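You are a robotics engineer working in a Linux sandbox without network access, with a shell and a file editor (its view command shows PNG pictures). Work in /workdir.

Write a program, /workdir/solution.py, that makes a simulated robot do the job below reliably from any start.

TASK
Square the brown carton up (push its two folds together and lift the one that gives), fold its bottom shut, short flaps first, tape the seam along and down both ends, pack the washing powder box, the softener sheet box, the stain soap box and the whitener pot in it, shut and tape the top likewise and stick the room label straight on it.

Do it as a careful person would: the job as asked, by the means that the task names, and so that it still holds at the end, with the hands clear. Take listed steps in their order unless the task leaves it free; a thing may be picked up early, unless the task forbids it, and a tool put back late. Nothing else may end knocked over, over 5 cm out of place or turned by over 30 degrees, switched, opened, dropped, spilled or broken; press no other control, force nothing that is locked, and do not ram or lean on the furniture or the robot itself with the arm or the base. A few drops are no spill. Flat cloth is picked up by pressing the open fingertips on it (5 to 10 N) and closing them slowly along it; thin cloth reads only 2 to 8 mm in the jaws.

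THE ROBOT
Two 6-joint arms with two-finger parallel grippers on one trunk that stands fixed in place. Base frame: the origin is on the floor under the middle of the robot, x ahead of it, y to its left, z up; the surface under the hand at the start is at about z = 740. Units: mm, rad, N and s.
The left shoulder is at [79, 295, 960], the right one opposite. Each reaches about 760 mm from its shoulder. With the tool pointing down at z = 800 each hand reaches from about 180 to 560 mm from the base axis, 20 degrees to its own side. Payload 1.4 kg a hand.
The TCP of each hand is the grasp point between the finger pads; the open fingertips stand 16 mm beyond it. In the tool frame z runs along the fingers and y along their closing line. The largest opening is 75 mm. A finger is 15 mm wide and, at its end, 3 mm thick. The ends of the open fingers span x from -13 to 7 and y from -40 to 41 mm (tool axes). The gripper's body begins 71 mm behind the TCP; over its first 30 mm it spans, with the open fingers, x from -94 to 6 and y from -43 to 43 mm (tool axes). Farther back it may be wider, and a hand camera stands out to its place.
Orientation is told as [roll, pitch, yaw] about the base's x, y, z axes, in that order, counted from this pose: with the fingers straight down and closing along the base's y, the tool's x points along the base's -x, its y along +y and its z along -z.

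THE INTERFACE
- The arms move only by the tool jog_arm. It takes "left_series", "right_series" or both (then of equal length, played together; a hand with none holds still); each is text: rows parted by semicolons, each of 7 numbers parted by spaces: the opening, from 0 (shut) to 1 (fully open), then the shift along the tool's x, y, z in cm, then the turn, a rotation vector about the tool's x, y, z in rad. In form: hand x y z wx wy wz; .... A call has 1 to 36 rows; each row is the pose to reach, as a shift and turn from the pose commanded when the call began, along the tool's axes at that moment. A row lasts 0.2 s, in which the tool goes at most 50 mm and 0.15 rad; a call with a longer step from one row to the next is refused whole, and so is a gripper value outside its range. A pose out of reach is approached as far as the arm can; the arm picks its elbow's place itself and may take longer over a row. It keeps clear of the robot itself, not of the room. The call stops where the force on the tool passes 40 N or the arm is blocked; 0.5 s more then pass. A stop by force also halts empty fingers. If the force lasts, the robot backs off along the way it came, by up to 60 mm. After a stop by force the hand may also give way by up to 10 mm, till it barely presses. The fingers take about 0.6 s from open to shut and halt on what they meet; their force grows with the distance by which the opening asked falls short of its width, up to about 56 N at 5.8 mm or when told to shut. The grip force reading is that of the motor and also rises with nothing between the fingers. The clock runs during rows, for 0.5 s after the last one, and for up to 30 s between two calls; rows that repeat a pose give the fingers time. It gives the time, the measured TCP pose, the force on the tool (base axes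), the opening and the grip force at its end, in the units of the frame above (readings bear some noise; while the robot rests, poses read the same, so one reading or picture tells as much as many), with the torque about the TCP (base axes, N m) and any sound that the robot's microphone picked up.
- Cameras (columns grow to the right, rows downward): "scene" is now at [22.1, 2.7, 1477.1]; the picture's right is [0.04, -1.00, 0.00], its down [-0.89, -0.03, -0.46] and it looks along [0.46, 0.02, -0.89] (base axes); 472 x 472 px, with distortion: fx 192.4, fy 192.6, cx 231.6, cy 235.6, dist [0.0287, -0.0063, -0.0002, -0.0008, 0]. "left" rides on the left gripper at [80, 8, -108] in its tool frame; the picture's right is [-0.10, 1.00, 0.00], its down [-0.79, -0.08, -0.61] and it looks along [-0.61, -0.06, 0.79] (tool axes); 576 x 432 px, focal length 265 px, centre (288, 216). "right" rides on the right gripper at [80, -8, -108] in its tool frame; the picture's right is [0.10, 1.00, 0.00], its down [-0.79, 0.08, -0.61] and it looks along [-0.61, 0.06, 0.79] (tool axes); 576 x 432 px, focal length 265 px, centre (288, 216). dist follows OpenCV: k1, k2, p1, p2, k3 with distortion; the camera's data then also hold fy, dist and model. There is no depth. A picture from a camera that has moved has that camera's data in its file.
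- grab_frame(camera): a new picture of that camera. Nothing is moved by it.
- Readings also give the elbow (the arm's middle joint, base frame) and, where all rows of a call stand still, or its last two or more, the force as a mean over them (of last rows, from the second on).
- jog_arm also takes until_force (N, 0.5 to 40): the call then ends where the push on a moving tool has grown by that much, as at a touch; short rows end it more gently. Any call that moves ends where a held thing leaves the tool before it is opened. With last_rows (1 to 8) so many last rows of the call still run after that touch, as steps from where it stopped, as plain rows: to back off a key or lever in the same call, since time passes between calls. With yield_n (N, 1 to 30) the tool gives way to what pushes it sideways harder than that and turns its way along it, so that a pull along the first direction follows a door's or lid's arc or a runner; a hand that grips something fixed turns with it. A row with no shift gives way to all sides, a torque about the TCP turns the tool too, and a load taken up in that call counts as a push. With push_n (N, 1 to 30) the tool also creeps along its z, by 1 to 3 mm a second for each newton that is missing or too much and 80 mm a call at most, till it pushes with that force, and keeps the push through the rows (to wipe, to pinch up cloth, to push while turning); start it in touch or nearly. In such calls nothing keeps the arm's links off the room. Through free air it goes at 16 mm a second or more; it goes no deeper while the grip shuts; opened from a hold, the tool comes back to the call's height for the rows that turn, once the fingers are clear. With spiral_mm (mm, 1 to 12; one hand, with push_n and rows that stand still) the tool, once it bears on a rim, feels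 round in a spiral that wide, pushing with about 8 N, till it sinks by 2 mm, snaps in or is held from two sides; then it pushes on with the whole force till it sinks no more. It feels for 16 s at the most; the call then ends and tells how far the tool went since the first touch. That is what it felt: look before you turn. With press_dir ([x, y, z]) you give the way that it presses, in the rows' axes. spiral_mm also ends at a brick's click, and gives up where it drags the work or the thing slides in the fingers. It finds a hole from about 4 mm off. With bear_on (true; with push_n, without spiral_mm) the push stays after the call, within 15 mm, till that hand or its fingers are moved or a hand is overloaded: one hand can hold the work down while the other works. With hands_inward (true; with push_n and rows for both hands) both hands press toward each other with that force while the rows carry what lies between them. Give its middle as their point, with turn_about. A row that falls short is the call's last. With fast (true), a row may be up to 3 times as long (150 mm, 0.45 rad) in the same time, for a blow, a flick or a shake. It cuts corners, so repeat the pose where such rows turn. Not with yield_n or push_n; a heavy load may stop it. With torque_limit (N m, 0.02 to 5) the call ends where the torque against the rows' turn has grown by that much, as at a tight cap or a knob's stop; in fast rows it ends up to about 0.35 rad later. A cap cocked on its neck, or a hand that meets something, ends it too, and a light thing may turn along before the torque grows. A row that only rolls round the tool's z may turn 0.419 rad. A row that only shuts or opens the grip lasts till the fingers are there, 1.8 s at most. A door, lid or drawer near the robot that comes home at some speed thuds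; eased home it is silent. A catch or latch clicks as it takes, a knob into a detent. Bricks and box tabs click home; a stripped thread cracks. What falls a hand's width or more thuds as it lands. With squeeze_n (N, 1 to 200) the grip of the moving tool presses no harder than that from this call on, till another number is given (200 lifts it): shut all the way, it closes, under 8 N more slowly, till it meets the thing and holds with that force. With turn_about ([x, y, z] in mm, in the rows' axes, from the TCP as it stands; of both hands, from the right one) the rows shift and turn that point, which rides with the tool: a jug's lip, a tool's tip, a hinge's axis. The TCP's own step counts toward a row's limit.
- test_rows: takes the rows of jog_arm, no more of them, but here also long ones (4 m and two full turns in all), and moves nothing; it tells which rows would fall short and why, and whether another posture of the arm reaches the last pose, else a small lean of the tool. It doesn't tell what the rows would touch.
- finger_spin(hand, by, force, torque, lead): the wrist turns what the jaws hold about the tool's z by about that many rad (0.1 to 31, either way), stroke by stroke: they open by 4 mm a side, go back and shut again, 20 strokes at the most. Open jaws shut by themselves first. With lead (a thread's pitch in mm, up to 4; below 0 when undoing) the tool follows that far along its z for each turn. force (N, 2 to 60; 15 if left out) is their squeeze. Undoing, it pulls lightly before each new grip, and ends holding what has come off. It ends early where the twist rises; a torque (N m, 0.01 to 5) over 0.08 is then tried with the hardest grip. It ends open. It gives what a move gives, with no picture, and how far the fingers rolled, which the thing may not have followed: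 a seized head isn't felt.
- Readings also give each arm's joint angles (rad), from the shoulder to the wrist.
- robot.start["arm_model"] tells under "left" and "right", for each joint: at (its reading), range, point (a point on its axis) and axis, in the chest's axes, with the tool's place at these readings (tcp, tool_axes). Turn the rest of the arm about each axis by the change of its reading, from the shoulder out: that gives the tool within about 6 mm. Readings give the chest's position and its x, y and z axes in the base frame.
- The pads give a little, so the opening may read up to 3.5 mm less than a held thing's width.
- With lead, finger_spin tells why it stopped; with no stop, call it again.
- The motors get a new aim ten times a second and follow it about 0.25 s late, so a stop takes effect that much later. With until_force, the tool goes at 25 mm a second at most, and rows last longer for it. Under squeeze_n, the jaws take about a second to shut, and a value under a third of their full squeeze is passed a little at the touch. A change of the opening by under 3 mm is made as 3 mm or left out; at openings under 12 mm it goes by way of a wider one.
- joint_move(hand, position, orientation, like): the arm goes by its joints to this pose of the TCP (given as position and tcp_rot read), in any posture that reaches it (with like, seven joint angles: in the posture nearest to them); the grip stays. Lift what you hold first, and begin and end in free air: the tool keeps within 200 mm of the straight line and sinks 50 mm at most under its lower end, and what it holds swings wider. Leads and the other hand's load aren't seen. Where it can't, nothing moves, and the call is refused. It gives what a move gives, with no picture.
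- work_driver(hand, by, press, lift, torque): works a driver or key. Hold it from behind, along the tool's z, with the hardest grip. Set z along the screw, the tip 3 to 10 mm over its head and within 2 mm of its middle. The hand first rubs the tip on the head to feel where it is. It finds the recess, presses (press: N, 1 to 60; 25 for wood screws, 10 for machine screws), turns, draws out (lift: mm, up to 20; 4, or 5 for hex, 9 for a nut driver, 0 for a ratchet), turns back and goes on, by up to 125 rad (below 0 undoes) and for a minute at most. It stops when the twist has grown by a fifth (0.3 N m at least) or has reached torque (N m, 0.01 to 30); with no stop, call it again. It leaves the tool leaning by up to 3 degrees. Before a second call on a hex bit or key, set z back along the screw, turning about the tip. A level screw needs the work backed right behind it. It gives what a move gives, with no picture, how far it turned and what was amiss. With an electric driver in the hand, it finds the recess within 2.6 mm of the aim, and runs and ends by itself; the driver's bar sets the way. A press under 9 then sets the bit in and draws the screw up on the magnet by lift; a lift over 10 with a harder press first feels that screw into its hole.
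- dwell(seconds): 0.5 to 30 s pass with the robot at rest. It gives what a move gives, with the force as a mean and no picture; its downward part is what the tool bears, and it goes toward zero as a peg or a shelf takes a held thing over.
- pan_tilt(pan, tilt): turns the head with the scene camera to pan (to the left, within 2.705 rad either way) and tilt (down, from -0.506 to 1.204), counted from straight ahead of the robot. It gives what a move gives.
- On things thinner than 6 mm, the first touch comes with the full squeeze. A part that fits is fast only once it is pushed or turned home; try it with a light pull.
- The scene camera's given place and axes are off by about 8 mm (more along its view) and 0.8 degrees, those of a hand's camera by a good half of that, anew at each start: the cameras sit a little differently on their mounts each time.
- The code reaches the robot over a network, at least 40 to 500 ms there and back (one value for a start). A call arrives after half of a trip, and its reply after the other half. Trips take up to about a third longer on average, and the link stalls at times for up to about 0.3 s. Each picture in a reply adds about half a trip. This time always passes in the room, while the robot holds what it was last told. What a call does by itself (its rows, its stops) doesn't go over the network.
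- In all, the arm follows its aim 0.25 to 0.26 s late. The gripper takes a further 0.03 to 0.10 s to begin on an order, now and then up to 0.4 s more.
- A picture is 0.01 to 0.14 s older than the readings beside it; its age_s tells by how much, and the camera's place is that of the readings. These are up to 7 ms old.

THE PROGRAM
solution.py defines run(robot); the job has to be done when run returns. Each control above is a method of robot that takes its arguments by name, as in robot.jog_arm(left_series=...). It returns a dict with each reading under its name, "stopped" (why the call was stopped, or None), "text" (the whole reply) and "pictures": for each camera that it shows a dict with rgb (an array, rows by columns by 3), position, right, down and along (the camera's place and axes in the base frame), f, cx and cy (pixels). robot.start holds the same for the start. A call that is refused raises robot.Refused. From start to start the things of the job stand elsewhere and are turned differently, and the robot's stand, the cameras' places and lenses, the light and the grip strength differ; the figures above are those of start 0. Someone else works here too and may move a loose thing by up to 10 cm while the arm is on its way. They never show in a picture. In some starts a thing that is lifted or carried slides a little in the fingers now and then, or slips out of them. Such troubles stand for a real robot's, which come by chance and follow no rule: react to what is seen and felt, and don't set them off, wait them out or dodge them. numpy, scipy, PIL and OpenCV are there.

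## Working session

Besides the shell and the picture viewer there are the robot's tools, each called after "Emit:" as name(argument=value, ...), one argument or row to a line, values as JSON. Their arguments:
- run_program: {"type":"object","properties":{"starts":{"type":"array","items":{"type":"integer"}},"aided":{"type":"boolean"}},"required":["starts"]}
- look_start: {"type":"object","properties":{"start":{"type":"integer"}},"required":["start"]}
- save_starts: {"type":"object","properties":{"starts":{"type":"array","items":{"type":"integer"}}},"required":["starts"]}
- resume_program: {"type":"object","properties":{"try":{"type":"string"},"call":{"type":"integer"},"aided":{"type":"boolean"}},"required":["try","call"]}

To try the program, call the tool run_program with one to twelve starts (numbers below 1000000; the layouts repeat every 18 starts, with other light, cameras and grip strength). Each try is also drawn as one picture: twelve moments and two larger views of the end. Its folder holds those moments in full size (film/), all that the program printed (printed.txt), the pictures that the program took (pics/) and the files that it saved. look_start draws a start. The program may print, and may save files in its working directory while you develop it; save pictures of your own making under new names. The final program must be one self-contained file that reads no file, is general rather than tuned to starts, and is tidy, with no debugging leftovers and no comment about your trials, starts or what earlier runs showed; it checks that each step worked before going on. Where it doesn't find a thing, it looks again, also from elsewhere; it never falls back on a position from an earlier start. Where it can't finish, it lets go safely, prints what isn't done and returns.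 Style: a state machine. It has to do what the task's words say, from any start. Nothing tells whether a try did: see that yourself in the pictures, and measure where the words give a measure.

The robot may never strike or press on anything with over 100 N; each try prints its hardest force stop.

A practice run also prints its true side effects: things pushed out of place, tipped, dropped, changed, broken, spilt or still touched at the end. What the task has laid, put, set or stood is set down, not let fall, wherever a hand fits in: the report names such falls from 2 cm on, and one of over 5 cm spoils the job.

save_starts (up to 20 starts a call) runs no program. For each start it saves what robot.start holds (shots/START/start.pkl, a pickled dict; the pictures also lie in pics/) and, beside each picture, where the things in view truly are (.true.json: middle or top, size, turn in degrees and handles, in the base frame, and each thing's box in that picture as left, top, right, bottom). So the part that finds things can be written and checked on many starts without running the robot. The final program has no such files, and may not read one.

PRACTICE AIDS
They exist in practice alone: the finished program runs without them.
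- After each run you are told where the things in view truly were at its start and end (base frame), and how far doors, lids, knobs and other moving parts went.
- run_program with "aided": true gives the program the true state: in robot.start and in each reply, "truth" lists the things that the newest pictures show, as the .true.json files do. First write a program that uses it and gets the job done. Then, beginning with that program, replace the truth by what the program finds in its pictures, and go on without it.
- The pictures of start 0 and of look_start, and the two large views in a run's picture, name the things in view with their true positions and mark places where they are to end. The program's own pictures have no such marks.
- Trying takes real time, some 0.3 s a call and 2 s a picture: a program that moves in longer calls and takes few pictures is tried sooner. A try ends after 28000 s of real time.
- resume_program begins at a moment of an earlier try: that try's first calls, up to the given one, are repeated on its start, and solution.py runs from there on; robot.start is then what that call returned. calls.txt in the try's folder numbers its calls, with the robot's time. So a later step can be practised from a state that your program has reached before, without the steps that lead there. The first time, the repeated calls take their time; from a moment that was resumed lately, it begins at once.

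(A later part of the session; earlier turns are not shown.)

```bash
cd /workdir && cat src/d_job.py src/g_pack.py
```

```text
# ---------------------------------------------------------------- the job

FOLD = (LONG + SHORT) / 2 - 1
STANDING = TABLE + FLAP + HEIGHT / 2
CREASE_LEAN = {NEAR: 24, FAR: 14}
# A finger's way over the near flap: inward, up, opening, lean and force.
FOLD_DOWN = ((20, 54, OPEN, 31, 3), (32, 47, OPEN, 29, 4), (43, 34, OPEN, 27, 4), (50, 17, OPEN, 25, 4))
FOLD_FROM_UPRIGHT = ((-35, 62, OPEN, 35, 0), (-8, 58, OPEN, 35, 0), (8, 57, OPEN, 33, 2)) + FOLD_DOWN
FOLD_FROM_OUTSIDE = ((-88, 62, CLOSED, 0, 0), (-86, 20, CLOSED, 0, 0), (-58, 26, CLOSED, 0, 2), (-42, 42, CLOSED, 5, 3),
                     (-24, 53, CLOSED, 12, 3), (-8, 58, 30, 22, 3), (8, 57, 60, 28, 3)) + FOLD_DOWN
NEAR_HOLDING = ((50, 0, OPEN, 24, 4), (46, -9, 64, 24, 5), (44, -9, 53, 24, 5))
# The same over the far flap: inward, up, opening, tilt and force.
FAR_FOLD = ((-30, 92, 14, 48, 0), (-28, 58, 14, 35, 0), (-12, 58, 14, 35, 0), (5, 57, 14, 33, 2), (19, 51, 14, 30, 3),
            (30, 43, 14, 25, 3.5), (40, 31, 25, 18, 3.5), (47, 16, 55, 11, 4))
LONG_FOLD = ((-35, 62, 0), (-12, 58, 0), (0, 58, 1), (12, 56, 2), (24, 51, 4), (36, 41, 5), (45, 30, 5), (51, 16, 5),
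             (53, 4, 5))
LID = HEIGHT / 2 + 4
END = LONG / 2 + 14
GUN_WEIGHT, GRIP_STIFFNESS, TAPE_PRESS = 4.0, 35.0, 8.0
CLAMP_FORCE, GOODS_SQUEEZE = 4.0, 14
PACK_LEAN, FLOOR = -11, HEIGHT / 2 - 3
HANDLE = vec(-50, -17, 0)
DRAG_GRIP = Aim(vec(-74, -17, 3), tool(0, 8))
WORK_GRIP = Aim(HANDLE + 8 * vec(sin(15), 0, -cos(15)), frame(vec(sin(15), 0, -cos(15)), EX))
SEEN_TIPS = np.array([(4.3, -39.1, 16), (4.3, 39.1, 16)])


class Job:
    """The steps of the job. Each step checks its result and returns the step that comes next."""

    def __init__(self, robot):
        self.rig = Rig(robot)
        self.left, self.right = self.rig.left, self.rig.right
        self.flat = None
        self.carton = None
        self.busy = np.zeros((0, 2))
        self.spot = None
        self.pinched_at = 20
        self.gun_home = None
        self.gun_rest = None
        self.hold = None
        self.roller_shift, self.give = np.zeros(3), np.zeros(3)
        self.brace = None
        self.laid = None
        self.packed = []
        self.good_hold = None
        self.places = {}
        self.tries = Counter()

    # ------------------------------------------------------------ getting ready

    def blocks(self):
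        return [LOW_THINGS] + ([self.carton.bulk()] if self.carton else [])

    def park(self, *names):
        self.rig.travel(self.blocks(), **{name: replace(self.rig.parked(name), gap=self.rig.arms[name].aim.gap)
                                          for name in names or self.rig.arms})

    def get_ready(self):
        self.rig.call('pan_tilt', pan=0, tilt=HEAD_TILT)
        self.rig.unsure.update(self.rig.arms)
        self.park()
        view = self.rig.snap('scene')
        self.rig.whites['scene'] = view.white = table_grey([view])
        self.flat = self.find_flat(view)
        return self.calibrate

    def find_flat(self, view):
        """Where the flat carton lies: x, y and yaw."""
        def scene(x):
            return [(view, flat_faces(*x), CARD_FACE)]

        def slots(x):
            lines = grid([*range(-112, -55, 6), *range(58, 115, 6)], range(27, 44, 2), [12]) @ rz(x[2]).T
            light = view.sample(view.brightness(), view.project(lines + (x[0], x[1], TABLE))).reshape(-1, 9)
            return np.median(np.ptp(light, axis=1))

        for points in view.patches(BROWN, TABLE + 12, 35000)[:3]:
            (x, y), (a, b), angle = cv2.minAreaRect(points[:, :2].astype(np.float32))
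            around = grid(range(-45, 31, 15), range(-60, 61, 15), range(-12, 13, 6))
            around += x, y, wrap(angle + 90 * (a > b), 180)
            fit = fit_outlines(scene, best_overlap(scene, around), (20, 20, 6), (8, 5, 3, 3))
            if fit.good(0.45, 14):
                turned = np.r_[fit.x[:2], wrap(fit.x[2] + 180)]
                return turned if slots(turned) > 1.5 * slots(fit.x) else fit.x
        raise Trouble('the flat carton is not to be seen')

    def calibration_aims(self, arm, count=7):
        """Poses that show the flat carton from very different postures."""
        middle = vec(*self.flat[:2], TABLE)
        aims = [self.rig.looking(arm, middle, pointing(-arm.side * azimuth, dip, roll), distance)
                for azimuth, dip, roll, distance in grid((0, 35, 70, 100), (30, 50, 70), (-80, -40, 0, 40, 80),
                                                         (320, 400))]
        aims = [aim for aim in aims if arm.room(aim, self.rig.fixed + self.blocks()) > 30
                and PLATFORM.distance(np.linspace(aim.at(arm.camera()), middle - 70 * EX, 20)).min() > 15]
        angles = np.array([joints_for(arm.side, aim.p, aim.R)[0] for aim in aims]) * (2, 2, 2, 1, 1, 0.6)
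        apart = np.linalg.norm(angles[:, None] - angles, axis=2)
        chosen = [int(apart.sum(1).argmin())]
        while len(chosen) < count:
            chosen.append(int(apart[chosen].min(0).argmax()))
        order = min(itertools.permutations(chosen), key=lambda way: apart[way[:-1], way[1:]].sum())
        return [aims[i] for i in order]

    def calibrate(self):
        """Find the errors of the joints and the cameras from pictures of the flat carton."""
        rig, views, tips = self.rig, {}, {}
        for name, arm in rig.arms.items():
            views[name], lags = [], []
            for aim in self.calibration_aims(arm):
                rig.travel(self.blocks(), **{name: aim})
                views[name].append(rig.snap(name))
                lags.append((joints_for(arm.side, *arm.sent)[0] - arm.q) * arm.way)
            self.park(name)
            arm.friction = np.clip((np.median(lags, axis=0) * 3 + FRICTION) / 4, 0.6 * FRICTION, 1.4 * FRICTION)
            rig.whites[name], tips[name] = table_grey(views[name]), fingertips(views[name])
            for view in views[name]:
                view.white = rig.whites[name]
        above = rig.snap('scene')
        before, self.flat = self.flat, self.find_flat(above)
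        if np.abs(self.flat - before).max() > 3:
            raise Trouble('the carton was moved')

        def scene(x):
            faces = flat_faces(*x[:3])
            items = [(above.nudged(x[3:9]), faces, CARD_FACE)]
            for (name, arm), own in zip(rig.arms.items(), x[9:].reshape(2, 12)):
                items += [(rig.hand_view(arm, view, own[:6] / 1000, own[6:]), faces, CARD_FACE)
                          for view in views[name]]
            return items

        def tip_misses(x):
            misses = [views[name][0].posed(*views[name][0].mounted).nudged(own[6:]).project(SEEN_TIPS) - tips[name]
                      for name, own in zip(rig.arms, x[9:].reshape(2, 12))]
            return np.tile(np.ravel(misses), 8)

        spread = np.r_[20, 20, 5, 4, 4, 6, 8, 8, 8, ([25] * 6 + [2.5, 2.5, 4, 5, 5, 5]) * 2]
        fit = fit_outlines(scene, np.r_[self.flat, np.zeros(30)], spread, (45, 35, 25, 18, 12, 8, 5, 3, 3), tip_misses)
        if not fit.good(0.55):
            raise Trouble('the pictures of the carton do not agree')
        self.flat, rig.scene_error = fit.x[:3], fit.x[3:9]
        for arm, own in zip(rig.arms.values(), fit.x[9:].reshape(2, 12)):
            arm.offset, arm.mount = own[:6] / 1000, own[6:]
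            arm.aim = replace(arm.now(), gap=arm.aim.gap)
        self.map_table(above.nudged(rig.scene_error))
        return self.place_flat

    def map_table(self, view):
        """Note where the table is taken up by other things than the carton, and where the board leans."""
        light = cv2.GaussianBlur(np.log(view.brightness() + 0.05), (0, 0), 0.7)
        marked = np.hypot(*np.gradient(light)) > 0.045
        marked |= np.linalg.norm(cv2.GaussianBlur(view.chroma(), (0, 0), 1.2), axis=2) > 0.13
        ignored = cv2.dilate(view.paint(flat_faces(*self.flat)), np.ones((13, 13), np.uint8))
        marked &= cv2.dilate(view.hidden | ignored, np.ones((3, 3), np.uint8)) == 0
        _, labels, stats, _ = cv2.connectedComponentsWithStats(marked.astype(np.uint8))
        marked &= stats[labels, cv2.CC_STAT_AREA] > 20
        points = view.on_level(np.argwhere(marked)[:, ::-1].astype(float), TABLE)[:, :2]
        self.busy = points[(np.abs(points - (480, 0)) < (320, 550)).all(1)]
        ahead = self.busy[(self.busy[:, 0] > 480) & (np.abs(self.busy[:, 1] + 60) < 120), 0]
        if len(ahead):
            foot = vec(np.percentile(ahead, 2), -60, TABLE)
            self.rig.fixed = [PLATFORM, MAST, Block(foot + ry(40) @ vec(40, 0, 160), ry(40), vec(40, 270, 170))]

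    def free_place(self, wish, leeway, areas):
        """The place nearest to the wish around which these areas (least x and y, greatest x and y) are bare."""
        def cost(place):
            off = self.busy - place
            return norm(place - wish) + sum(np.maximum(0, np.c_[off - area[:2], area[2:] - off].min(1)).sum()
                                            for area in np.array(areas))
        return min(grid(*(np.arange(-way, way + 1, 10) for way in leeway)) + wish, key=cost)

    # ------------------------------------------------------------ squaring the carton

    def place_flat(self):
        """Slide the flat carton under two fingertips to where there is room to open it."""
        goal = self.free_place(vec(400, -60), (10, 90), [(-135, -200, 135, 200), (-45, -275, 40, 235)])
        self.spot = vec(*self.free_place(vec(400, -35), (20, 40), [(-135, -100, 135, 100)]), TABLE)
        for _ in range(10):
            x, y, yaw = self.flat
            if np.abs(goal - (x, y)).max() < 12 and abs(yaw) < 3:
                return self.open_carton
            turn, start = float(np.clip(-yaw, -28, 28)), vec(x, y, TABLE)
            ahead = float(np.clip((400 - x) / 2, -35, 55))

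            def tips(t, height, press=0):
                aims = {}
                for name, arm in self.rig.arms.items():
                    first = start + rz(-turn / 2) @ vec(ahead, arm.side * 100, 0)
                    last = vec(*goal, TABLE) + rz(turn / 2) @ vec(ahead, arm.side * 100, 0)
                    force = press * (0.5 * (t > 0) * unit(last - first) - UP)
                    R = tool(0, -10, turn * (t - 0.5) - arm.side * 10)
                    aims[name] = put(first + (last - first) * t + UP * height, R, CLOSED, force)
                return aims

            self.rig.travel(self.blocks(), **tips(0, 100))
            self.rig.move(**tips(0, 25))
            self.rig.move(rows=3, **tips(0, 11, 6))
            self.rig.move(pace=15, rows=2, hold=2, **tips(1, 11, 6))
            self.rig.move(rows=2, hold=0, **tips(1, 14))
            self.rig.move(rows=3, hold=0, **tips(1, 100))
            self.stand_back()
            self.flat = self.find_flat(self.rig.snap('scene'))
        raise Trouble('the flat carton does not slide')

    def stand_back(self, *names):
        """Take hands out of the view from above."""
        goals = {}
        for name in names or self.rig.arms:
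            arm = self.rig.arms[name]
            goals[name] = Aim(vec(370, self.spot[1] + arm.side * 290, 960), tool(0, -15, -10 * arm.side))
        self.rig.travel(self.blocks(), **goals)

    def open_carton(self):
        """Push the two folds together, lift the left one and bring it up until the tube stands on a short wall.

        The right fold rests a little above the table. It gives most easily to a fingertip's edge at its middle,
        so one right finger stands on the table and holds the other at that height.
        """
        rig, Y = self.rig, rz(self.flat[2])
        side, middle = Y[:, 1], vec(*self.flat[:2], TABLE)
        jaws, tilt = ((17, 23), (14, 23), (CLOSED, 5), (21, 23))[self.tries['opening'] % 4]
        self.tries['opening'] += 1

        def at(y, z, x=-20):
            return middle + Y @ vec(x, y, z)

        def lifter(out, height, force=(0, 0, 0)):
            return put(at(FOLD + out - height ** 2 / 440, height), Y @ tool(-30), 40, force, finger(40))

        def pusher(out, height, force=(0, 0, 0)):
            return put(at(-FOLD - 3 - out, height + jaws * sin(tilt)), Y @ ry(-6) @ tool(tilt), jaws, force,
                       finger(jaws))

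        def tips():
            return [arm.now().at(finger(arm.width)) for arm in (self.left, self.right)]

        def outs():
            return (tips()[0] - middle) @ side - FOLD, (middle - tips()[1]) @ side - FOLD - 3

        def squeeze(push, height):
            flex = 0.3 * (push - 7)
            rig.move(rows=2, left=lifter(left_out - flex, height, push * (UP * (height - 20) / 370 - side)),
                     right=pusher(right_out - flex, floor, push * (side - 0.1 * UP)))
            if sum(outs()) < left_out + right_out - 20 - 2 * flex:
                raise Trouble('a finger slipped over its fold')

        def raised(corner, push, shift=0.0, lift=0.0, lean=5.0):
            foot = at(-FOLD - 4 + shift + lift * cos(corner), lift)
            top = at(-FOLD + SHORT + shift + LONG * cos(corner), 2 + LONG * sin(corner), -20 * ramp(corner, 90, 45))
            grip = top - (2 + 14 * ramp(corner, 45, 95)) * (side * cos(corner) + UP * sin(corner))
            along, k, early = unit(foot - top), ramp(corner, 18, 90), ramp(corner, 40, 18)
            wide, narrow = 40 + 26 * ramp(corner, 45, 80), CLOSED + (jaws - CLOSED) * early
            lean += (tilt - 5) * early
            return dict(left=put(grip + 2 * side * ramp(corner, 45, 95), Y @ ry(-25 * k) @ tool(-30), wide,
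                                 push * along, finger(wide)),
                        right=put(foot + UP * narrow * sin(lean), Y @ ry(-6 - 4 * k) @ tool(lean), narrow,
                                  -push * (along @ side) * side + (2 if lift else -2) * UP, finger(narrow)))

        rig.travel(self.blocks(), left=lifter(20, 100), right=pusher(20, 100))
        rig.move(left=lifter(14, 25), right=pusher(16, 25))
        rig.move(rows=3, left=lifter(12, 0, -3 * UP), right=pusher(14, 0, -3 * UP))
        floor = tips()[1][2] - TABLE - jaws * sin(tilt)
        if max(floor, tips()[0][2] - TABLE) > 5:
            raise Trouble('a finger did not get down to the table')
        for _ in range(2):
            left_out, right_out = outs()
            slack = max(0, left_out + right_out + 6) / 2
            rig.move(rows=4, left=lifter(left_out - slack, 0, -7 * side - 2.5 * UP),
                     right=pusher(right_out - slack, 0, 7 * side - 2.5 * UP))
        left_out, right_out = outs()
        if left_out + right_out < -30:
            raise Trouble('a finger slipped over its fold')
        for push, height in ((10, 14), (14, 26), (21, 30)):
            squeeze(push, height)
        while push < 30 and max(norm(arm.force) for arm in rig.arms.values()) < (27 if tilt > 5 else 33):
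            push, height = push + 3, height + 1.5
            squeeze(push, height)
        squeeze(push - 4, 48)
        squeeze(16, 62)
        middle = middle + side * (left_out - right_out) / 2
< truncated lines 281-377 >
...:
            return replace(tube, corner=corner)

        def inside(corner, inward, up=22):
            return put(bent(corner).flap_point(LEFT, inward, up, -60), pointing(-70, 52, 60), CLOSED)

        rig.move(pace=20, right=self.flap_pinch(tube, PINCH, 0, 8))
        rig.travel(self.blocks(), left=inside(60, 55, 115))
        rig.move(rows=3, hold=0, left=inside(60, 55))
        corners = (60, 75, 90, 105, 120, 135, 145, 153)
        rig.move(pace=20, left=[inside(c, 9) for c in corners],
                 right=[self.flap_pinch(bent(c), PINCH, 0, 8) for c in corners])
        rig.wait(3)
        corners = (140, 120, 100, 88)
        rig.move(pace=25, left=[inside(c, 9 + 40 * ramp(c, 120, 88)) for c in corners],
                 right=[self.flap_pinch(bent(c), PINCH, 0, 8) for c in corners])
        rig.move(left=[inside(88, 49, 115), inside(88, -130, 115)], hold=0)
        self.carton = Carton(self.spot + UP * (STANDING - TABLE), LEVEL)
        rig.move(pace=20, right=[self.flap_pinch(self.carton, PINCH, 0, 8).shifted(25 * UP),
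                                 self.flap_pinch(self.carton, PINCH, 0, 0)])
        self.carton, fit = self.see_carton([rig.snap('scene')], self.carton, (15, 25, 5, 15),
                                           grid([0], (-15, 0, 15), [0], (-15, 0, 15)))
        return self.fold_short_flaps

    # ------------------------------------------------------------ folding flaps

    def over_flap(self, index, inward, up, gap, lean, tilt=6, force=0):
        """One finger at a point over a short flap, the other one towards the outside of the wall."""
        carton, side = self.carton, 1 if index == NEAR else -1
        R = carton.R @ ry(-lean) @ rx(-side * tilt) @ tool(0, 0, -90 * side)
        return put(carton.flap_point(index, inward, up, (42 - 0.5 * max(0, tilt - 6)) * side), R, gap,
                   force * carton.flap_push(index, inward, up), finger(gap))

    def crease(self, index):
        """The end of the fold of a short flap: the jaws squeeze it towards its wall, so that it stays level."""
        return [self.over_flap(index, inward, up, gap, CREASE_LEAN[index], 6, force) for inward, up, gap, force in
                ((50, 0, OPEN, 4), (48, -18, OPEN, 5), (43, -33, OPEN, 5), (35, -36, 55, 3), (27, -36, 40, 1),
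                 (18, -36, 25, 0))]

    @staticmethod
    def resisting(arm, way):
        """Aims that keep a hand where it is, bearing down as it does, against the other hand's level push."""
        place, own = arm.now().at(TIP), arm.aim.load[2] * UP
        return [put(place, arm.aim.R, arm.aim.gap, own - aim.load[:3] * (1, 1, 0)) for aim in way]

    def fold_near_flap(self, stations, ending):
        """Fold the near flap while the right hand holds the far one."""
        rig = self.rig
        way = [self.over_flap(NEAR, inward, up, gap, lean, 6, force) for inward, up, gap, lean, force in stations]
        way += ending
        rig.travel([LOW_THINGS] + self.carton.panels(), left=way.pop(0))
        rig.follow(left=way, right=self.resisting(self.right, way), repeats=1)
        rig.wait(1)

    def fold_far_flap(self):
        """Let go of the far flap, and fold and crease it while the left hand holds the carton."""
        rig = self.rig
        way = [self.over_flap(FAR, inward, up, gap, 15, tilt, force) for inward, up, gap, tilt, force in FAR_FOLD]
        way += self.crease(FAR)
        self.let_go_of_flap()
        rig.move(right=way[:2])
        way = [replace(aim, gap=min(aim.gap, before.gap)) for before, aim in zip(way[1:], way[2:])]
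        rig.follow(right=way, left=self.resisting(self.left, way), repeats=1)
        rig.wait(8)

    def leave_short_flaps(self, near_rest):
        ends, depth = dict(left=NEAR, right=FAR), dict(left=-33 if near_rest == 90 else -9, right=-33)
        self.rig.move(rows=4, **{name: self.over_flap(index, 43, depth[name], OPEN, CREASE_LEAN[index])
                                 for name, index in ends.items()})
        self.rig.move(pace=25, hold=0, **{name: [self.over_flap(index, 53, 25, OPEN, CREASE_LEAN[index]),
                                                 self.over_flap(index, 70, 95, OPEN, CREASE_LEAN[index] + 3, 42)]
                                          for name, index in ends.items()})
        self.carton = replace(self.carton, upper=(near_rest, 90, 0, 0))
        self.stand_back()
        self.look_at_carton(8)

    def fold_short_flaps(self):
        self.fold_near_flap(FOLD_FROM_UPRIGHT, self.crease(NEAR))
        self.fold_far_flap()
        self.leave_short_flaps(90)
        return self.fold_long_flaps

    def on_long_flap(self, name, stations):
        """A fingertip at points over the long flap on that hand's side."""
        carton, index = self.carton, LEFT if name == 'left' else RIGHT
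        return [put(carton.flap_point(index, inward, up, -38 * bool(self.packed)),
                    pointing(carton.yaw / 2 - 75 * self.rig.arms[name].side, 18 + 12 * ramp(inward, 0, 50)), CLOSED,
                    force * carton.flap_push(index, inward, up)) for inward, up, force in stations]

    def fold_long_flaps(self):
        """Push both long flaps shut at once with a fingertip each, so that the light carton stays where it is."""
        ways = {name: self.on_long_flap(name, LONG_FOLD) for name in self.rig.arms}
        self.rig.travel(self.blocks(), **{name: way.pop(0) for name, way in ways.items()})
        self.rig.follow(1, **ways)
        return self.leave_long_flaps()

    def leave_long_flaps(self):
        rig = self.rig
        rig.wait(3)
        rig.move(hold=0, **{name: self.on_long_flap(name, ((40, 42, 0), (-20, 90, 0))) for name in rig.arms})
        self.carton = replace(self.carton, upper=(90, 90, 52, 52))
        self.stand_back()
        self.look_at_carton(4)
        return self.take_gun

    # ------------------------------------------------------------ packing

    def look_into_carton(self):
        """Find the open carton as the left hand sees it."""
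        rig = self.rig
        rig.travel(self.blocks(), left=rig.looking(self.left, self.carton.at(-30, 0, 50), tool(0, -15, -25), 330))
        views = [rig.snap('left'), rig.snap('scene')]
        carton, fit = self.see_carton(views, self.carton, (15, 15, 6, 0.01),
                                      grid((-30, 0, 30), (-30, 0, 30), (-10, 0, 10), [0]), [NEAR])
        if not fit.good(0.3):
            raise Trouble('the open carton is not as it should be')
        self.carton = carton
        return views

    def see_good(self, view, good):
        """Where a good lies in a picture: x, y and yaw, or None."""
        def scene(x):
            pose = good.lying(*x)
            return [(view, placed([good.top()], pose.p, pose.R), (PRINTED, good.colour))]

        length, width, height = good.size
        for points in view.patches(good.colour, TABLE + height, 0.06 * length * width)[:3]:
            guess = np.r_[points.mean(0)[:2], 0]
            for step, turns in ((12, range(-90, 90, 15)), (3, (-8, -4, 0, 4, 8))):
                shifts = np.arange(-3, 4) * step
                guess = best_overlap(scene, guess + grid(shifts, shifts, [0] if good.round else turns))
            fit = fit_outlines(scene, guess, (8, 8, 6), (3, 3) if view.from_above else (10, 6, 4, 3))
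            if fit.good(0.4, 6):
                return fit.x
        return None

    def find_good(self, good):
        """Look for a good from above, and if need be with the left hand's camera."""
        rig = self.rig
        self.park('left')
        view = rig.snap('scene')
        for other in GOODS[len(self.packed):]:
            self.places[other] = self.see_good(view, other)
        for x, y in ((380, 330), (560, 300), (420, 120)):
            if self.places[good] is None:
                rig.travel(self.blocks(), left=rig.looking(self.left, vec(x, y, TABLE), tool(0, -22, -30), 400))
                self.places[good] = self.see_good(rig.snap('left'), good)
        if self.places[good] is None:
            raise Trouble(f'the {good.name} is not to be seen')

    def grip_for(self, good, place):
        """The hold across a good that the arm reaches and that leans most nearly as it must in the carton."""
        blocks = self.rig.fixed + [TABLE_TOP, self.carton.bulk()]
        for other, spot in self.places.items():
            if other not in (good, *self.packed) and spot is not None:
                pose = other.lying(*spot)
                blocks.append(Block(pose.p, pose.R, vec(*other.size) / 2))
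        tips = good.lying(*place).at(UP * (good.size[2] / 2 - (22 if good.round else 16)))
        options = []
        for turn, lean, roll in grid(range(0, 360, 20 if good.round else 180), range(-47, 24, 5), (0, -8, 8, -16, 16)):
            Y = rz(place[2] + turn)
            aim = put(tips + Y @ EX * (good.size[0] - good.size[1]) / 5, Y @ tool(roll, lean),
                      min(OPEN, good.size[1] + 22))
            options.append((abs(lean - PACK_LEAN) + 2 * abs(roll) + abs(wrap(place[2] + turn + 20)) / 30, aim))
        for _, aim in sorted(options, key=lambda option: option[0]):
            if min(self.left.room(aim.shifted(rise * UP), blocks[:len(blocks) if rise else 4]) - least
                   for rise, least in ((0, 4), (25, 4), (70, 10))) > 0:
                return aim
        raise Trouble(f'the {good.name} is out of reach')

    def pick_good(self):
        """Take the next good from where it lies."""
        rig, good = self.rig, GOODS[len(self.packed)]
        if self.places.get(good) is None:
            self.find_good(good)
        for _ in range(3):
            guess = self.places[good]
            aim = self.grip_for(good, guess)
            looks = [aim.shifted(rise * UP + aim.R @ vec(back, 0, -25), gap=OPEN)
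                     for rise, back in ((70, 22), (85, 10), (100, 0))]
            rig.travel(self.blocks(), left=max(looks, key=lambda look: min(20, self.left.room(look, rig.fixed))))
            place = self.places[good] = self.see_good(rig.snap('left'), good)
            if place is None:
                raise Trouble(f'the {good.name} is not where it was')
            if norm(place[:2] - guess[:2]) < 25 and abs(wrap(place[2] - guess[2], 180)) < 20:
                break
        aim = self.grip_for(good, place)
        rig.move(pace=25, hold=0, left=aim.shifted(35 * UP))
        rig.follow(2, left=[aim.shifted(25 * UP), aim])
        rig.grip(self.left, GOODS_SQUEEZE)
        hand, pose = self.left.now(), good.lying(*place)
        ahead = np.cross(hand.R[:, 1], UP)
        self.good_hold = hold = hand.inverse().carry(Aim(pose.p, frame(np.cross(ahead, hand.R[:, 1]), ahead)))
        hold.p[1] = 0
        self.left.carry(hold.p + good.corners() @ hold.R.T, 1.0, hold.p)
        self.places[good] = None
        self.check_holding(good)
        rig.move(pace=20, left=self.left.aim.shifted(70 * UP))
        self.check_holding(good)
        return self.stow_good

    def check_holding(self, good):
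        if abs(self.left.width - good.size[1] + 1) > 6:
            raise Trouble(f'the {good.name} is not in the hand')

    def stow_good(self):
        """Put the good into the carton: two lie side by side out of the far flap's way, and two on them."""
        rig, good, hold = self.rig, GOODS[len(self.packed)], self.good_hold
        carton, (aside, under) = self.carton, good.seat
        lean = np.clip(np.degrees(np.arcsin(hold.R[0, 2])), -12 - under / 6, -7)

        def over(rise, gap=PINCH, press=0):
            high = ramp(rise + under, 90, 225)
            R = carton.R @ rx(np.sign(aside) * 12) @ tool(0, lean + (-30 - lean) * high)
            foot = carton.at(-14 - 23 * high, aside * (1 - 0.6 * ramp(rise, 45, 100)),
                             under + rise - FLOOR)
            depth = (R @ hold.p)[2] - (self.left.carried @ R.T)[:, 2].min()
            return put(foot + depth * UP, R, gap, -press * UP, hold.p)

        rig.travel(self.blocks(), left=over(225 - under))
        self.check_holding(good)
        rig.move(pace=25, hold=0, left=[over(160 - under), over(100)])
        rig.follow(1, left=[over(70), over(45)])
        rig.follow(left=[over(22, press=0.5), over(8, press=1), over(0, press=3)], rows=3, pressing=True)
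        self.check_holding(good)
        way_out = [over(rise, good.size[1] + 9) for rise in (0, 45, 100, 160 - under, 225 - under)]
        self.left.carry()
        self.packed.append(good)
        rig.move(rows=3, left=replace(self.left.now(), gap=way_out[0].gap))
        rig.move(pace=25, hold=0, left=way_out[1:])
        self.look_into_carton()
        return self.pick_good if len(self.packed) < len(GOODS) else self.shut_top

    def shut_top(self):
        """Take hold of the far flap again."""
        rig, self.pinched_at = self.rig, 10
        rig.settings = dict(squeeze_n=200)
        self.stand_back('left')
        rig.travel([LOW_THINGS] + self.carton.panels(), right=self.flap_pinch(self.carton, 60, 85, 8))
        rig.move(pace=20, hold=0, right=self.flap_pinch(self.carton, 60, 30, 8))
        rig.follow(1, right=[self.flap_pinch(self.carton, 60, 0, 8)])
        self.pinch_flap()
        self.look_into_carton()
        return self.fold_short_top_flaps

    def fold_short_top_flaps(self):
        """The goods leave no room to crease the near flap, which therefore springs back part of the way."""
        self.fold_near_flap(FOLD_FROM_OUTSIDE + NEAR_HOLDING, [])
        self.fold_far_flap()
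        self.leave_short_flaps(58)
        return self.fold_long_top_flaps

    def straddle(self, inward, up, gap, force=0):
        """One left finger at a point over the near flap, the other one outside the left wall."""
        carton = self.carton
        return put(carton.flap_point(NEAR, inward, up, 22 + (OPEN - gap) / 5), pointing(carton.yaw - 8, 30), gap,
                   -force * UP, finger(gap, -1))

    def fold_long_top_flaps(self):
        """Fold the long flaps one by one. The other hand keeps what is folded down and the carton in its place."""
        rig = self.rig
        way = self.on_long_flap('right', LONG_FOLD + ((50, 2, 12),))
        rig.travel([LOW_THINGS] + self.carton.panels(), left=self.straddle(20, 95, OPEN), right=way.pop(0))
        rig.move(pace=25, hold=0, left=self.straddle(34, 40, OPEN))
        rig.follow(left=[self.straddle(*station) for station in
                         ((34, 22, OPEN, 2), (36, 6, OPEN, 5), (36, -7, OPEN, 7), (36, -7, 54, 7))])
        rig.follow(right=way[:-1], left=self.resisting(self.left, way[:-1]))
        rig.follow(right=way[-1:], pressing=True)
        rig.move(pace=25, hold=0, left=[self.straddle(34, 12, 66), self.straddle(20, 95, 66)])
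        self.carton = replace(self.carton, upper=(90, 90, 90, 0))
        way = self.on_long_flap('left', LONG_FOLD)
        rig.travel([LOW_THINGS] + self.carton.panels(), left=way.pop(0))
        rig.follow(1, left=way, right=self.resisting(self.right, way))
        return self.leave_long_flaps()
```

```bash
cd /workdir && sed -n 278,380p src/d_job.py && cat src/f_turn.py src/y_recover.py src/z_run.py
```

```text
        squeeze(push - 4, 48)
        squeeze(16, 62)
        middle = middle + side * (left_out - right_out) / 2
        for corner, push in ((20, 12), (25, 8), (35, 6), (45, 4)):
            rig.move(rows=3, **raised(corner, push))
        if not 320 < norm(np.subtract(*tips())) < 359 + left_out + right_out:
            for height in (110, 70, 30, 6):
                rig.move(rows=3, left=lifter(height ** 2 / 1100, height, -4 * side))
            raise Trouble('the fold did not give')
        rig.move(rows=3, **raised(56, 3))
        rig.move(rows=3, **raised(64, 1))
        rig.move(rows=3, **raised(66, 1, -5, 26, 12))
        if tips()[1][2] < TABLE + floor + 13:
            rig.move(rows=2, **raised(66, 0, -5, 38, 12))
        shift = self.spot[1] + 135 - middle[1]
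        for station in ((72, 1, shift / 2, 26, 25), (80, 1, shift, 26, 35), (89, 1, shift, 24, 45),
                        (97, 1, shift, 22, 50)):
            rig.move(rows=3, pace=20, hold=0, **raised(*station))

        top = at(-FOLD + SHORT + shift + LONG * cos(97) - 50, 3 + LONG * sin(97), 0)
        rig.move(rows=4, left=put(top, Y @ ry(-25) @ tool(-20), 66, -7 * UP, finger(66, -1)))
        rig.move(rows=3, right=[self.right.aim.shifted(-40 * side + 15 * UP).slack(),
                                self.right.aim.shifted(-100 * side + 130 * UP).slack()])
        self.carton = Carton(at(-FOLD + SHORT / 2 + shift + LONG / 2 * cos(99), 2 + LONG / 2 * sin(99), 0),
                             Y @ ry(-90), 99)
        return self.stand_up

    def see_carton(self, views, prior, spread=(25, 25, 10, 0.01), around=((0, 0, 0, 0),), flaps=()):
        """The carton that fits the pictures best.

        It may differ from the prior in x, y, yaw and corner, and in the angles of the upper flaps that are named.
        """
        def shape(x):
            upper = vec(*prior.upper)
            upper[list(flaps)] += x[4:]
            return replace(prior, centre=prior.centre + vec(x[0], x[1], 0), R=rz(x[2]) @ prior.R,
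                           corner=prior.corner + x[3], upper=tuple(upper))

        def scene(x):
            faces, roof = shape(x).faces(), shape(x).roof()
            return [(view, faces, BROWN) for view in views] + [(view, roof, CARD_FACE) for view in views if roof]

        start = best_overlap(lambda x: scene(x)[:len(views)], np.pad(around, ((0, 0), (0, len(flaps)))))
        fit = fit_outlines(scene, start, (*spread, *[15] * len(flaps)), (16, 10, 7, 5, 3, 3)[2 - len(views):])
        return shape(fit.x), fit

    def flap_pinch(self, carton, gap, back=0.0, tilt=0.0):
        """The right hand's slanting hold on the upper far flap."""
        up = vec(sin(tilt), 0, cos(tilt))
        R = carton.R @ frame(EY * sin(55) - up * cos(55), -EY * cos(55) - up * sin(55))
        place = carton.flap_point(FAR, -47 * sin(0.7 * tilt), 47 * cos(0.7 * tilt), self.pinched_at)
        return put(place + carton.R @ up * back, R, gap, point=vec(0, 0, 10))

    def take_upper_flap(self, tube):
        """Pinch the flap that points at the robot from the top of the carton, which stands on an end."""
        rig, self.pinched_at = self.rig, 20
        rig.travel([LOW_THINGS] + tube.panels(), right=self.flap_pinch(tube, 60, 75, 22))
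        rig.move(pace=15, right=self.flap_pinch(tube, 60, 0, 22))
        self.pinch_flap()

    def pinch_flap(self):
        self.rig.move(rows=5, right=replace(self.right.aim, gap=PINCH))
        if self.right.width < 1.6:
            raise Trouble('the right hand missed the flap')

    def swing_up(self, tube, hanging):
        """Turn the carton by a quarter turn, so that the flap in the right hand points up."""
        way = []
        for t in np.linspace(0, 1, 13)[1:]:
            centre = tube.centre + (hanging.centre - tube.centre) * t + UP * 40 * sin(180 * t) ** 0.6
            R = rz(tube.yaw * (1 - t) + hanging.yaw * t) @ ry(90 * t - 90)
            way.append(self.flap_pinch(Carton(centre, R, tube.corner + (hanging.corner - tube.corner) * t), PINCH, 0,
                                       22 - 14 * ramp(t, 0, 0.35)))
        self.rig.move(right=way)
        self.carton = hanging

    def let_go_of_flap(self):
        hold = replace(self.right.now(), gap=30)
        self.rig.move(rows=3, right=hold)
        self.rig.move(hold=0, right=hold.shifted(-75 * hold.R[:, 2]))

    def stand_up(self):
        """Take the tube by a short bottom flap and turn it so that its bottom is up."""
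        tube, _ = self.see_carton([self.rig.snap('scene')], self.carton, (8, 12, 4, 5),
                                  grid([0], range(-40, 41, 10), [0], range(-10, 16, 5)))
        self.carton = tube
        self.take_upper_flap(tube)
        top = self.left.aim.slack()
        self.rig.move(rows=3, hold=0, left=[top.shifted(by) for by in (8 * UP, vec(0, 25, 40), vec(0, 200, 40))])
        self.swing_up(tube, Carton(vec(self.spot[0] - 20, self.spot[1], STANDING + 35), LEVEL, 60))
        return self.square_up

    def square_up(self):
        """Bend the hanging tube far past square with a finger inside, so that it springs back to square."""
        rig, tube = self.rig, self.carton
        seen, _ = self.see_carton([rig.snap('scene')], tube, (10, 20, 4, 15),
                                  grid([0], range(-60, 61, 15), [0], (-12, 0, 12, 24)))
        self.pinched_at += (tube.flap_point(FAR, 0, 0) - seen.flap_point(FAR, 0, 0))[1]

        def bent(corner):
            return replace(tube, corner=corner)

        def inside(corner, inward, up=22):

    # ------------------------------------------------------------ turning the carton over

    def look_at_carton(self, skew=0.01):
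        view = self.rig.snap('scene')
        carton, fit = self.see_carton([view], self.carton, (20, 20, 10, 0.01 if self.packed else skew),
                                      grid((-30, 0, 30), (-30, 0, 30), (-12, 0, 12), [0]))
        if not fit.good(0.35):
            raise Trouble('the carton is not as it should be')
        self.carton = carton
        return view

    def clamp(self, place, yaw, out=0, force=0):
        """The shut fingers of both hands on the long walls. They only hold there if they are nearly level."""
        aims = {}
        for name, arm in self.rig.arms.items():
            side = rz(yaw) @ EY * arm.side
            R = rz(yaw) @ ry(-60) @ frame(vec(0, -arm.side * cos(24), -sin(24)), UP) @ rz(10 * arm.side)
            aims[name] = put(place + side * (SHORT / 2 + 6 + out), R, CLOSED, -force * side)
        return aims

    def tip_over(self):
        """Lift the carton's near end between both hands, and roll it over its far flap onto its far end."""
        rig = self.rig
        self.park('right')
        self.look_at_carton()
        axle, yaw = vec(-55, 0, -2), self.carton.yaw
        start, edge = self.carton.at(*axle), vec(LONG / 2 + CARD, 0, TABLE - STANDING)
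        goal = vec(430, self.spot[1], TABLE + edge[0])
        foot = goal + ry(90) @ edge

        def rolled(angle, lift):
            return self.clamp(foot + ry(angle) @ (axle - edge) + lift * UP, -3, 0, CLAMP_FORCE)

        rig.travel(self.blocks(), **self.clamp(start + 70 * UP, yaw, 60))
        rig.move(hold=0, **self.clamp(start, yaw, 30))
        rig.follow(1, **{name: [aim] for name, aim in self.clamp(start, yaw, 10).items()})
        for aims in (*(self.clamp(start + rise * UP, yaw, 0, CLAMP_FORCE) for rise in (0, 30, 60, 80, 100)),
                     rolled(58, 14), rolled(50, 6), *(rolled(angle, -5) for angle in (54, 63, 72, 81, 90))):
            rig.track(rows=4, pressing=True, **aims)
        end = foot + ry(90) @ (axle - edge)
        rig.move(rows=4, hold=0, **self.clamp(end, -3, 5))
        rig.move(rows=3, hold=0, **self.clamp(end + 10 * UP, -3, 70))
        self.carton = Carton(goal, rz(-3) @ ry(-90), lower=(90, 90, 90, 90))
        self.stand_back()
        view = self.look_at_carton()
        mouth, top = (self.carton.centre + grid(*axes) @ self.carton.R.T
                      for axes in (((65, 80), (-40, 0, 40), [HEIGHT / 2 + FLAP]), ([LONG / 2], (-50, 50), (0, 50, 100))))
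        if view.light(mouth) > 0.6 * view.light(top):
            raise Trouble('the carton did not turn over')
        return self.turn_upright

    def turn_upright(self):
        """Take the carton by its upper flap and set it down on its taped bottom."""
        rig, tube = self.rig, self.carton
        self.take_upper_flap(tube)
        place = self.free_place(vec(420, -20), (10, 40), [(-140, -115, 125, 115)])
        upright = replace(tube, centre=vec(*place, TABLE + LID), R=rz(-15))
        self.swing_up(tube, replace(upright, centre=upright.centre + 35 * UP))
        rig.move(pace=15, right=self.flap_pinch(upright, PINCH))
        self.carton = upright
        self.look_at_carton()
        return self.bend_near_flap_out

    def bend_near_flap_out(self):
        """Bend the near flap outward, so that the hand's camera has room over the carton."""
        rig = self.rig
        rig.travel(self.blocks(), left=self.over_flap(NEAR, 35, 105, CLOSED, -8))
        rig.move(left=self.over_flap(NEAR, 30, 56, CLOSED, -8), hold=0)
        way = [self.over_flap(NEAR, inward, up, CLOSED, -8, 6, -force) for inward, up, force in
               ((8, 56, 0), (-10, 55, 2), (-26, 49, 3), (-39, 39, 4), (-49, 24, 4), (-54, 6, 4), (-54, -12, 4))]
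        rig.follow(left=way, right=self.resisting(self.right, way), repeats=1)
        rig.wait(3)
        rig.move(pace=25, left=[self.over_flap(NEAR, -45, 35, CLOSED, -8), self.over_flap(NEAR, -20, 105, CLOSED, -8)])
        self.carton = replace(self.carton, upper=(-55, 0, 0, 0))
        self.let_go_of_flap()
        self.park('right')
        self.look_into_carton()
        if self.carton.upper[NEAR] > -35:
            raise Trouble('the near flap sprang back')
        return self.pick_good

    # ------------------------------------------------------------ trouble

    def advance(self, step):
        """Do a step and give the next one. After trouble, that is one from which the job can be taken up again."""
        remedies = {self.take_gun: self.retake_gun, self.pick_good: self.pick_again}
        try:
            return step()
        except Trouble as trouble:
            print(f'{step.__name__}: {trouble}')
            self.tries[step.__name__] += 1
            if self.tries[step.__name__] > 5 or step not in remedies:
                raise
            return remedies[step]

    def retake_gun(self):
        self.let_go_of_gun()
        return self.take_gun

    def pick_again(self):
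        self.left.carry()
        self.rig.move(rows=3, left=replace(self.left.now(), gap=OPEN))
        self.rig.move(left=self.left.aim.shifted(max(0, TABLE + 130 - self.left.aim.p[2]) * UP))
        self.places[GOODS[len(self.packed)]] = None
        return self.pick_good

def run(robot):
    job = Job(robot)
    step = job.get_ready
    while step:
        step = step()
```

```bash
cd /workdir && cat src/e_tape.py && sed -n '/^class Carton/,$p' src/b_see.py
```

```text
    # ------------------------------------------------------------ the tape gun

    def see_gun(self, views, guess, spread):
        fit = fit_outlines(lambda x: gun_scene(views, lying_gun(*x)), guess, spread,
                           (5, 3, 3) if views[0].from_above else (30, 20, 12, 8, 5, 3))
        return fit.x if fit.good(0.2, 18) else None

    def find_gun(self):
        """Where the gun lies on its side: x, y and yaw."""
        view = self.rig.snap('scene')
        guesses = []
        for points in view.patches(ORANGE, GUN_LEVEL + 24, 3000)[:3]:
            hub = (points.min(0) + points.max(0)) / 2
            guesses += [np.r_[(hub - rz(yaw) @ HUB)[:2] + (x, y), yaw]
                        for x, y, yaw in grid((-20, 0, 20), (-20, 0, 20), range(-180, 180, 10))]
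        if guesses:
            best = best_overlap(lambda x: gun_scene([view], lying_gun(*x))[:1], guesses)
            found = self.see_gun([view], best, (15, 15, 8))
            if found is not None:
                return found
        raise Trouble('the tape gun is not to be seen')

    def grip_gun(self, place, grip):
        """Close the right hand on the gun's handle; gives where the gun lies."""
        rig = self.rig
        above = lying_gun(*place).carry(grip).shifted(75 * UP, gap=OPEN)
        rig.travel(self.blocks(), right=above)
        place = self.see_gun([rig.snap('right')], place, (15, 15, 6))
        if place is None:
            raise Trouble('the tape gun is not where it was')
        aim = replace(lying_gun(*place).carry(grip), gap=60)
        rig.move(pace=25, hold=0, right=aim.shifted(25 * UP))
        rig.follow(2, right=[aim])
        rig.move(rows=4, right=replace(self.right.aim, gap=PINCH))
        if not 18 < self.right.width < 27:
            raise Trouble('the right hand missed the handle')
        return place

    def let_go_of_gun(self):
        self.right.carry()
        self.hold = None
        aim = replace(self.right.now(), gap=60)
        self.rig.move(rows=3, hold=0, right=aim)
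        self.rig.move(pace=25, right=aim.shifted(100 * UP))

    def drag_gun(self, place, goal):
        """Slide and turn the gun on the table."""
        place = self.grip_gun(place, DRAG_GRIP)
        grip = lying_gun(*place).inverse().carry(replace(self.right.now(), gap=PINCH))
        way = [lying_gun(*(place + (goal - place) * t)).carry(grip) for t in np.linspace(0, 1, 9)[1:]]
        self.rig.move(pace=20, hold=0, right=way)
        self.rig.follow(2, right=way[-1:])
        self.let_go_of_gun()

    def see_hold(self, lifted=True):
        """Find how the gun sits in the right hand: how deep while it lies flat, how it has turned when lifted."""
        view, hand = self.rig.snap('right'), self.right.now()
        before = self.hold if lifted else WORK_GRIP.inverse()

        def slid(x):
            turn = from_rotvec(np.radians(x[3:]))
            return before.carry(Aim(HANDLE - turn @ HANDLE + x[:3], turn))

        fit = fit_outlines(lambda x: gun_scene([view], hand.carry(slid(x))), np.zeros(6),
                           (4, 1, 0.7, 1, 2.5, 2) if lifted else (10, 1, 6, 1, 0.4, 2), (45, 30, 20, 12, 8, 5, 3))
        if not fit.good(0.3, 15):
            raise Trouble('the gun sits badly in the hand')
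        self.hold = hold = slid(fit.x)
        self.right.carry(hold.p + GUN_POINTS @ hold.R.T, GUN_WEIGHT, hold.at(20 * EX), hold.at(ROLLER))

    def take_gun(self):
        """Pick up the gun; it is first turned on the table so that the wrist can roll it round the carton."""
        rig = self.rig
        self.park('right')
        place = self.find_gun()
        if self.gun_home is None:
            self.gun_home = place
            x, y = np.clip(place[:2], (330, -470), (390, -430))
            self.gun_rest = vec(x, y, heading(vec(x - 80, y + 245)) + 85)
        if self.right.room(lying_gun(*place).carry(WORK_GRIP), rig.fixed) < 20:
            self.drag_gun(place, self.gun_rest)
            place = self.gun_rest
        self.grip_gun(place, WORK_GRIP)
        self.see_hold(lifted=False)
        rig.move(pace=20, right=self.right.aim.shifted(110 * UP))
        self.check_gun()
        return self.tape_far_end

    def check_gun(self):
        if self.right.width < 15:
            raise Trouble('the gun slipped out of the hand')

    def lay_gun_down(self):
        rig = self.rig
        aim = replace(lying_gun(*self.gun_rest).carry(self.hold.inverse()), gap=PINCH)
        rig.travel(self.blocks(), right=aim.shifted(100 * UP))
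        rig.move(pace=20, hold=0, right=aim.shifted(20 * UP))
        rig.move(rows=4, right=replace(aim, load=np.r_[-5 * UP, 0, 0, 0]))
        self.let_go_of_gun()
        return self.return_gun if self.packed else self.tip_over

    def return_gun(self):
        self.drag_gun(self.gun_rest, self.gun_home)
        return None

    # ------------------------------------------------------------ taping

    def roller_at(self, place, push=np.zeros(3), tilt=None):
        """The gun with its roller's axis at a place given from the middle of the seam."""
        carton, (x, _, z) = self.carton, place
        if tilt is None:
            tilt = np.interp(x, (-124, -100, 50, 110, 124), (36, 39, 70, 76, 82)) + max(0, -z) / 10 * (x > 0)
        R, push = carton.R @ ry(tilt) @ rx(90), carton.R @ push
        lever = R @ (ROLLER - HANDLE)
        self.give = np.cross(np.cross(lever, push), lever) / 1000 / GRIP_STIFFNESS
        return put(carton.at(*(place + LID * UP + self.roller_shift)) + self.give, R @ self.hold.R.T, PINCH, push,
                   self.hold.at(ROLLER))

    def roller_now(self):
        place = self.right.now().at(self.hold.at(ROLLER)) - self.give
        return (place - self.carton.centre) @ self.carton.R - LID * UP - self.roller_shift

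    def steer(self, place, push=np.zeros(3), tilt=None, rows=2):
        """One step with the gun, while the left hand takes up its push along the seam."""
        aims, rips = dict(right=self.roller_at(place, push, tilt)), self.rig.heard['rip']
        if self.brace:
            aims['left'] = self.brace(-0.8 * push[0])
            self.left.extra = np.zeros(3)
        self.rig.track(rows=rows, pressing=True, **aims)
        self.check_gun()
        now = self.roller_now()
        if self.rig.heard['rip'] > rips:
            self.laid = now
        return now

    def hover(self, *places):
        """Take the roller through the air."""
        for place in places:
            now = self.steer(vec(*place))
        for _ in range(2):
            if norm(now - places[-1]) > 5:
                now = self.steer(vec(*places[-1]))

    def press_on(self, place, inward):
        self.steer(place, 2.5 * inward)
        self.laid = self.steer(place, TAPE_PRESS * inward, rows=3)
        return self.laid

    def ease(self, back):
        """Take the load off the roller where it is."""
        self.right.extra = np.zeros(3)
        return self.steer(self.roller_now() + 3 * back, rows=5)

    def roll(self, end, inward):
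        """Roll tape on up to the end. It is heard as it goes down; where it is not, the roller is off the seam."""
        way, sidesteps = np.cross(EY, inward), [10, -20, 30, -40]
        left = (end - self.roller_now()) @ way
        for _ in range(40):
            left = max(0, left - (22 if left > 45 else 11))
            now = self.steer(end - left * way, TAPE_PRESS * inward + 1.2 * way)
            if self.rig.heard['snap']:
                raise Trouble('the tape tore')
            if (now - end) @ inward > 25:
                return now
            if (now - self.laid) @ way > 29:
                if not sidesteps:
                    raise Trouble('the tape does not stick')
                left = (end - self.laid) @ way
                self.ease(-way)
                self.roller_shift[1] += sidesteps.pop(0)
                self.hover(end - left * way - 7 * inward)
                self.press_on(end - left * way, inward)
            elif (now - end) @ way > -4:
                return now
        raise Trouble('the roller does not get on')

    def sight_past_gun(self):
        view, gun = self.rig.snap('scene'), self.right.now().carry(self.hold)
        view.hide([gun.p + GUN_POINTS @ gun.R.T], 3)
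        carton, fit = self.see_carton([view], self.carton, (8, 2, 1, 0.01))
        if fit.good(0.4):
            self.carton = carton

    def astride(self, z, gap=38, down=0, ahead=0):
        """The left fingers on both long flaps at the near end."""
        carton = self.carton
        return put(carton.at(-78, 0, LID + z), pointing(carton.yaw - 12 * bool(self.packed), 52), gap,
                   carton.R @ vec(ahead, 0, -down))

    def behind(self, z, down=0, ahead=0):
        """The left fingers on the seam at the far end."""
        carton = self.carton
        return put(carton.at(70, 0, LID + z), pointing(carton.yaw - 75, 50), CLOSED, carton.R @ vec(ahead, 0, -down))

    def tape_far_end(self):
        """Hold the long flaps shut and roll tape up the far end."""
        rig, self.roller_shift = self.rig, np.zeros(3)
        rig.travel(self.blocks(), right=self.roller_at(vec(50, 0, 75)))
        self.see_hold()
        rig.travel(self.blocks(), left=self.astride(80, 60))
        rig.follow(1, left=[self.astride(*station) for station in ((45, 60), (30, 56, 4), (15, 44, 9), (0, 38, 15))],
                   pressing=True)
        self.carton = replace(self.carton, upper=(90, 90, 90, 90))
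        rig.move(hold=0, right=[self.roller_at(vec(END + 24, 0, 30), tilt=74), self.roller_at(vec(END + 24, 0, -20))])
        self.hover((END + 18, 0, -50), (END + 10, 0, -50))
        rig.heard.clear()
        self.brace = lambda ahead: self.astride(0, 38, 15, ahead)
        self.press_on(vec(END, 0, -54), -EX)
        self.roller_shift[0] += np.clip(self.roll(vec(END, 0, -13), -EX)[0] - END, -15, 15)
        self.ease(-UP)
        self.brace = None
        return self.tape_seam

    def tape_seam(self):
        """Roll the tape along the seam, while the left hand changes over to behind the gun."""
        rig = self.rig
        self.hover((END + 5, 0, 2), (END, 0, 18), (100, 0, 19))
        self.roller_shift[2] += np.clip(self.press_on(vec(100, 0, 12), -UP)[2] - 12, -15, 15)
        self.roll(vec(50, 0, 12), -UP)
        rig.move(rows=3, left=[self.astride(0), self.astride(35)])
        rig.move(left=self.astride(45).shifted(190 * EY))
        self.stand_back('left')
        self.roller_shift[2] += self.roll(vec(-66, 0, 12), -UP)[2] - 12
        self.sight_past_gun()
        rig.travel(self.blocks(), left=self.behind(50))
        rig.follow(1, left=[self.behind(15), self.behind(0, 15)], pressing=True)
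        now = self.roll(vec(-98, 0, 12), -UP)
        self.roller_shift[2] += np.clip(now[2] - 12, -6, 6)
        return self.tape_near_end

    def tape_near_end(self):
        """Roll the tape down the near end, and tip the gun forward to cut it."""
        rig = self.rig
        if self.ease(EX)[2] > 0:
            self.hover((-END + 8, 0, 18), (-END - 6, 0, 8), (-END - 7, 0, -13))
        else:
            self.hover((-END - 7, 0, -13))
        self.brace = lambda ahead: self.behind(0, 15, ahead)
        self.press_on(vec(-END, 0, -13), EX)
        self.roll(vec(-END, 0, -54), EX)
        for tilt in range(44, 75, 5):
            self.steer(vec(-END, 0, -54), TAPE_PRESS * EX, tilt)
            if rig.heard['snap']:
                break
        self.right.extra = np.zeros(3)
        self.steer(vec(-END - 3, 0, -50), tilt=tilt, rows=4)
        self.brace = None
        rig.move(hold=0, right=[self.roller_at(vec(-END - 18, 0, -40), tilt=60),
                                self.roller_at(vec(-END - 18, 0, 45), tilt=65)])
        rig.move(left=[self.behind(0), self.behind(60)])
        self.stand_back('left')
        if not rig.heard['snap']:
            raise Trouble('the tape was not cut')
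        return self.lay_gun_down
class Carton:
    """The opened carton: x runs along its long walls, z along the tube, and the flaps count from straight."""
    centre: np.ndarray
    R: np.ndarray
    corner: float = 90.0
    upper: tuple = (0, 0, 0, 0)
    lower: tuple = (0, 0, 0, 0)

    @property
    def yaw(self):
        return heading(self.R[:, 1]) - 90

    def at(self, x, y, z):
        return self.centre + self.R @ vec(x, y, z)

    def wall(self, index):
        """The middle of a wall, its outward normal and its half length along it, in the carton's axes."""
        along = vec(sin(self.corner), cos(self.corner), 0)
        sign = 1 if index in (FAR, LEFT) else -1
        if index in (NEAR, FAR):
            return sign * along * LONG / 2, sign * EX, EY * SHORT / 2
        return sign * EY * SHORT / 2, sign * np.cross(UP, along), along * LONG / 2

    def faces(self):
        faces = []
        for index in range(4):
            middle, normal, half = self.wall(index)
            rise = UP * HEIGHT / 2
            middle = middle + normal * CARD / 2
            faces.append(np.array([middle - half - rise, middle + half - rise, middle + half + rise,
                                   middle - half + rise]))
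            for sign, angle in ((1, self.upper[index]), (-1, self.lower[index])):
                hinge = middle + sign * (rise + UP * CARD * sin(angle) * (index in (RIGHT, LEFT)))
                end = hinge + FLAP * (sign * UP * cos(angle) - normal * sin(angle))
                faces.append(np.array([hinge - half, hinge + half, end + half, end - half]))
        return placed(faces, self.centre, self.R)

    def roof(self):
        """The level faces on top, which catch the light."""
        faces = self.faces()
        top = max(face[:, 2].max() for face in faces)
        return [face for face in faces if face[:, 2].min() > top - 28]

    def panels(self):
        blocks = []
        for a, b, _, d in self.faces():
            R = np.column_stack([unit(b - a), unit(d - a), unit(np.cross(b - a, d - a))])
            blocks.append(Block((b + d) / 2, R, vec(norm(b - a) / 2, norm(d - a) / 2, 1)))
        return blocks

    def bulk(self):
        points = (np.vstack(self.faces()) - self.centre) @ self.R
        low, high = points.min(0), points.max(0)
        return Block(self.centre + self.R @ (low + high) / 2, self.R, (high - low) / 2)

    def flap_point(self, index, inward, up, along=0):
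        """A point given from the middle of an upper flap's hinge; along counts to the left or ahead."""
        middle, normal, half = self.wall(index)
        return self.at(*(middle - normal * (inward + CARD / 2) + UP * (HEIGHT / 2 + up) + unit(half) * along))

    def flap_push(self, index, inward, up):
        """The direction that turns an upper flap shut at that point."""
        return self.R @ unit(-self.wall(index)[1] * up - UP * inward)
```

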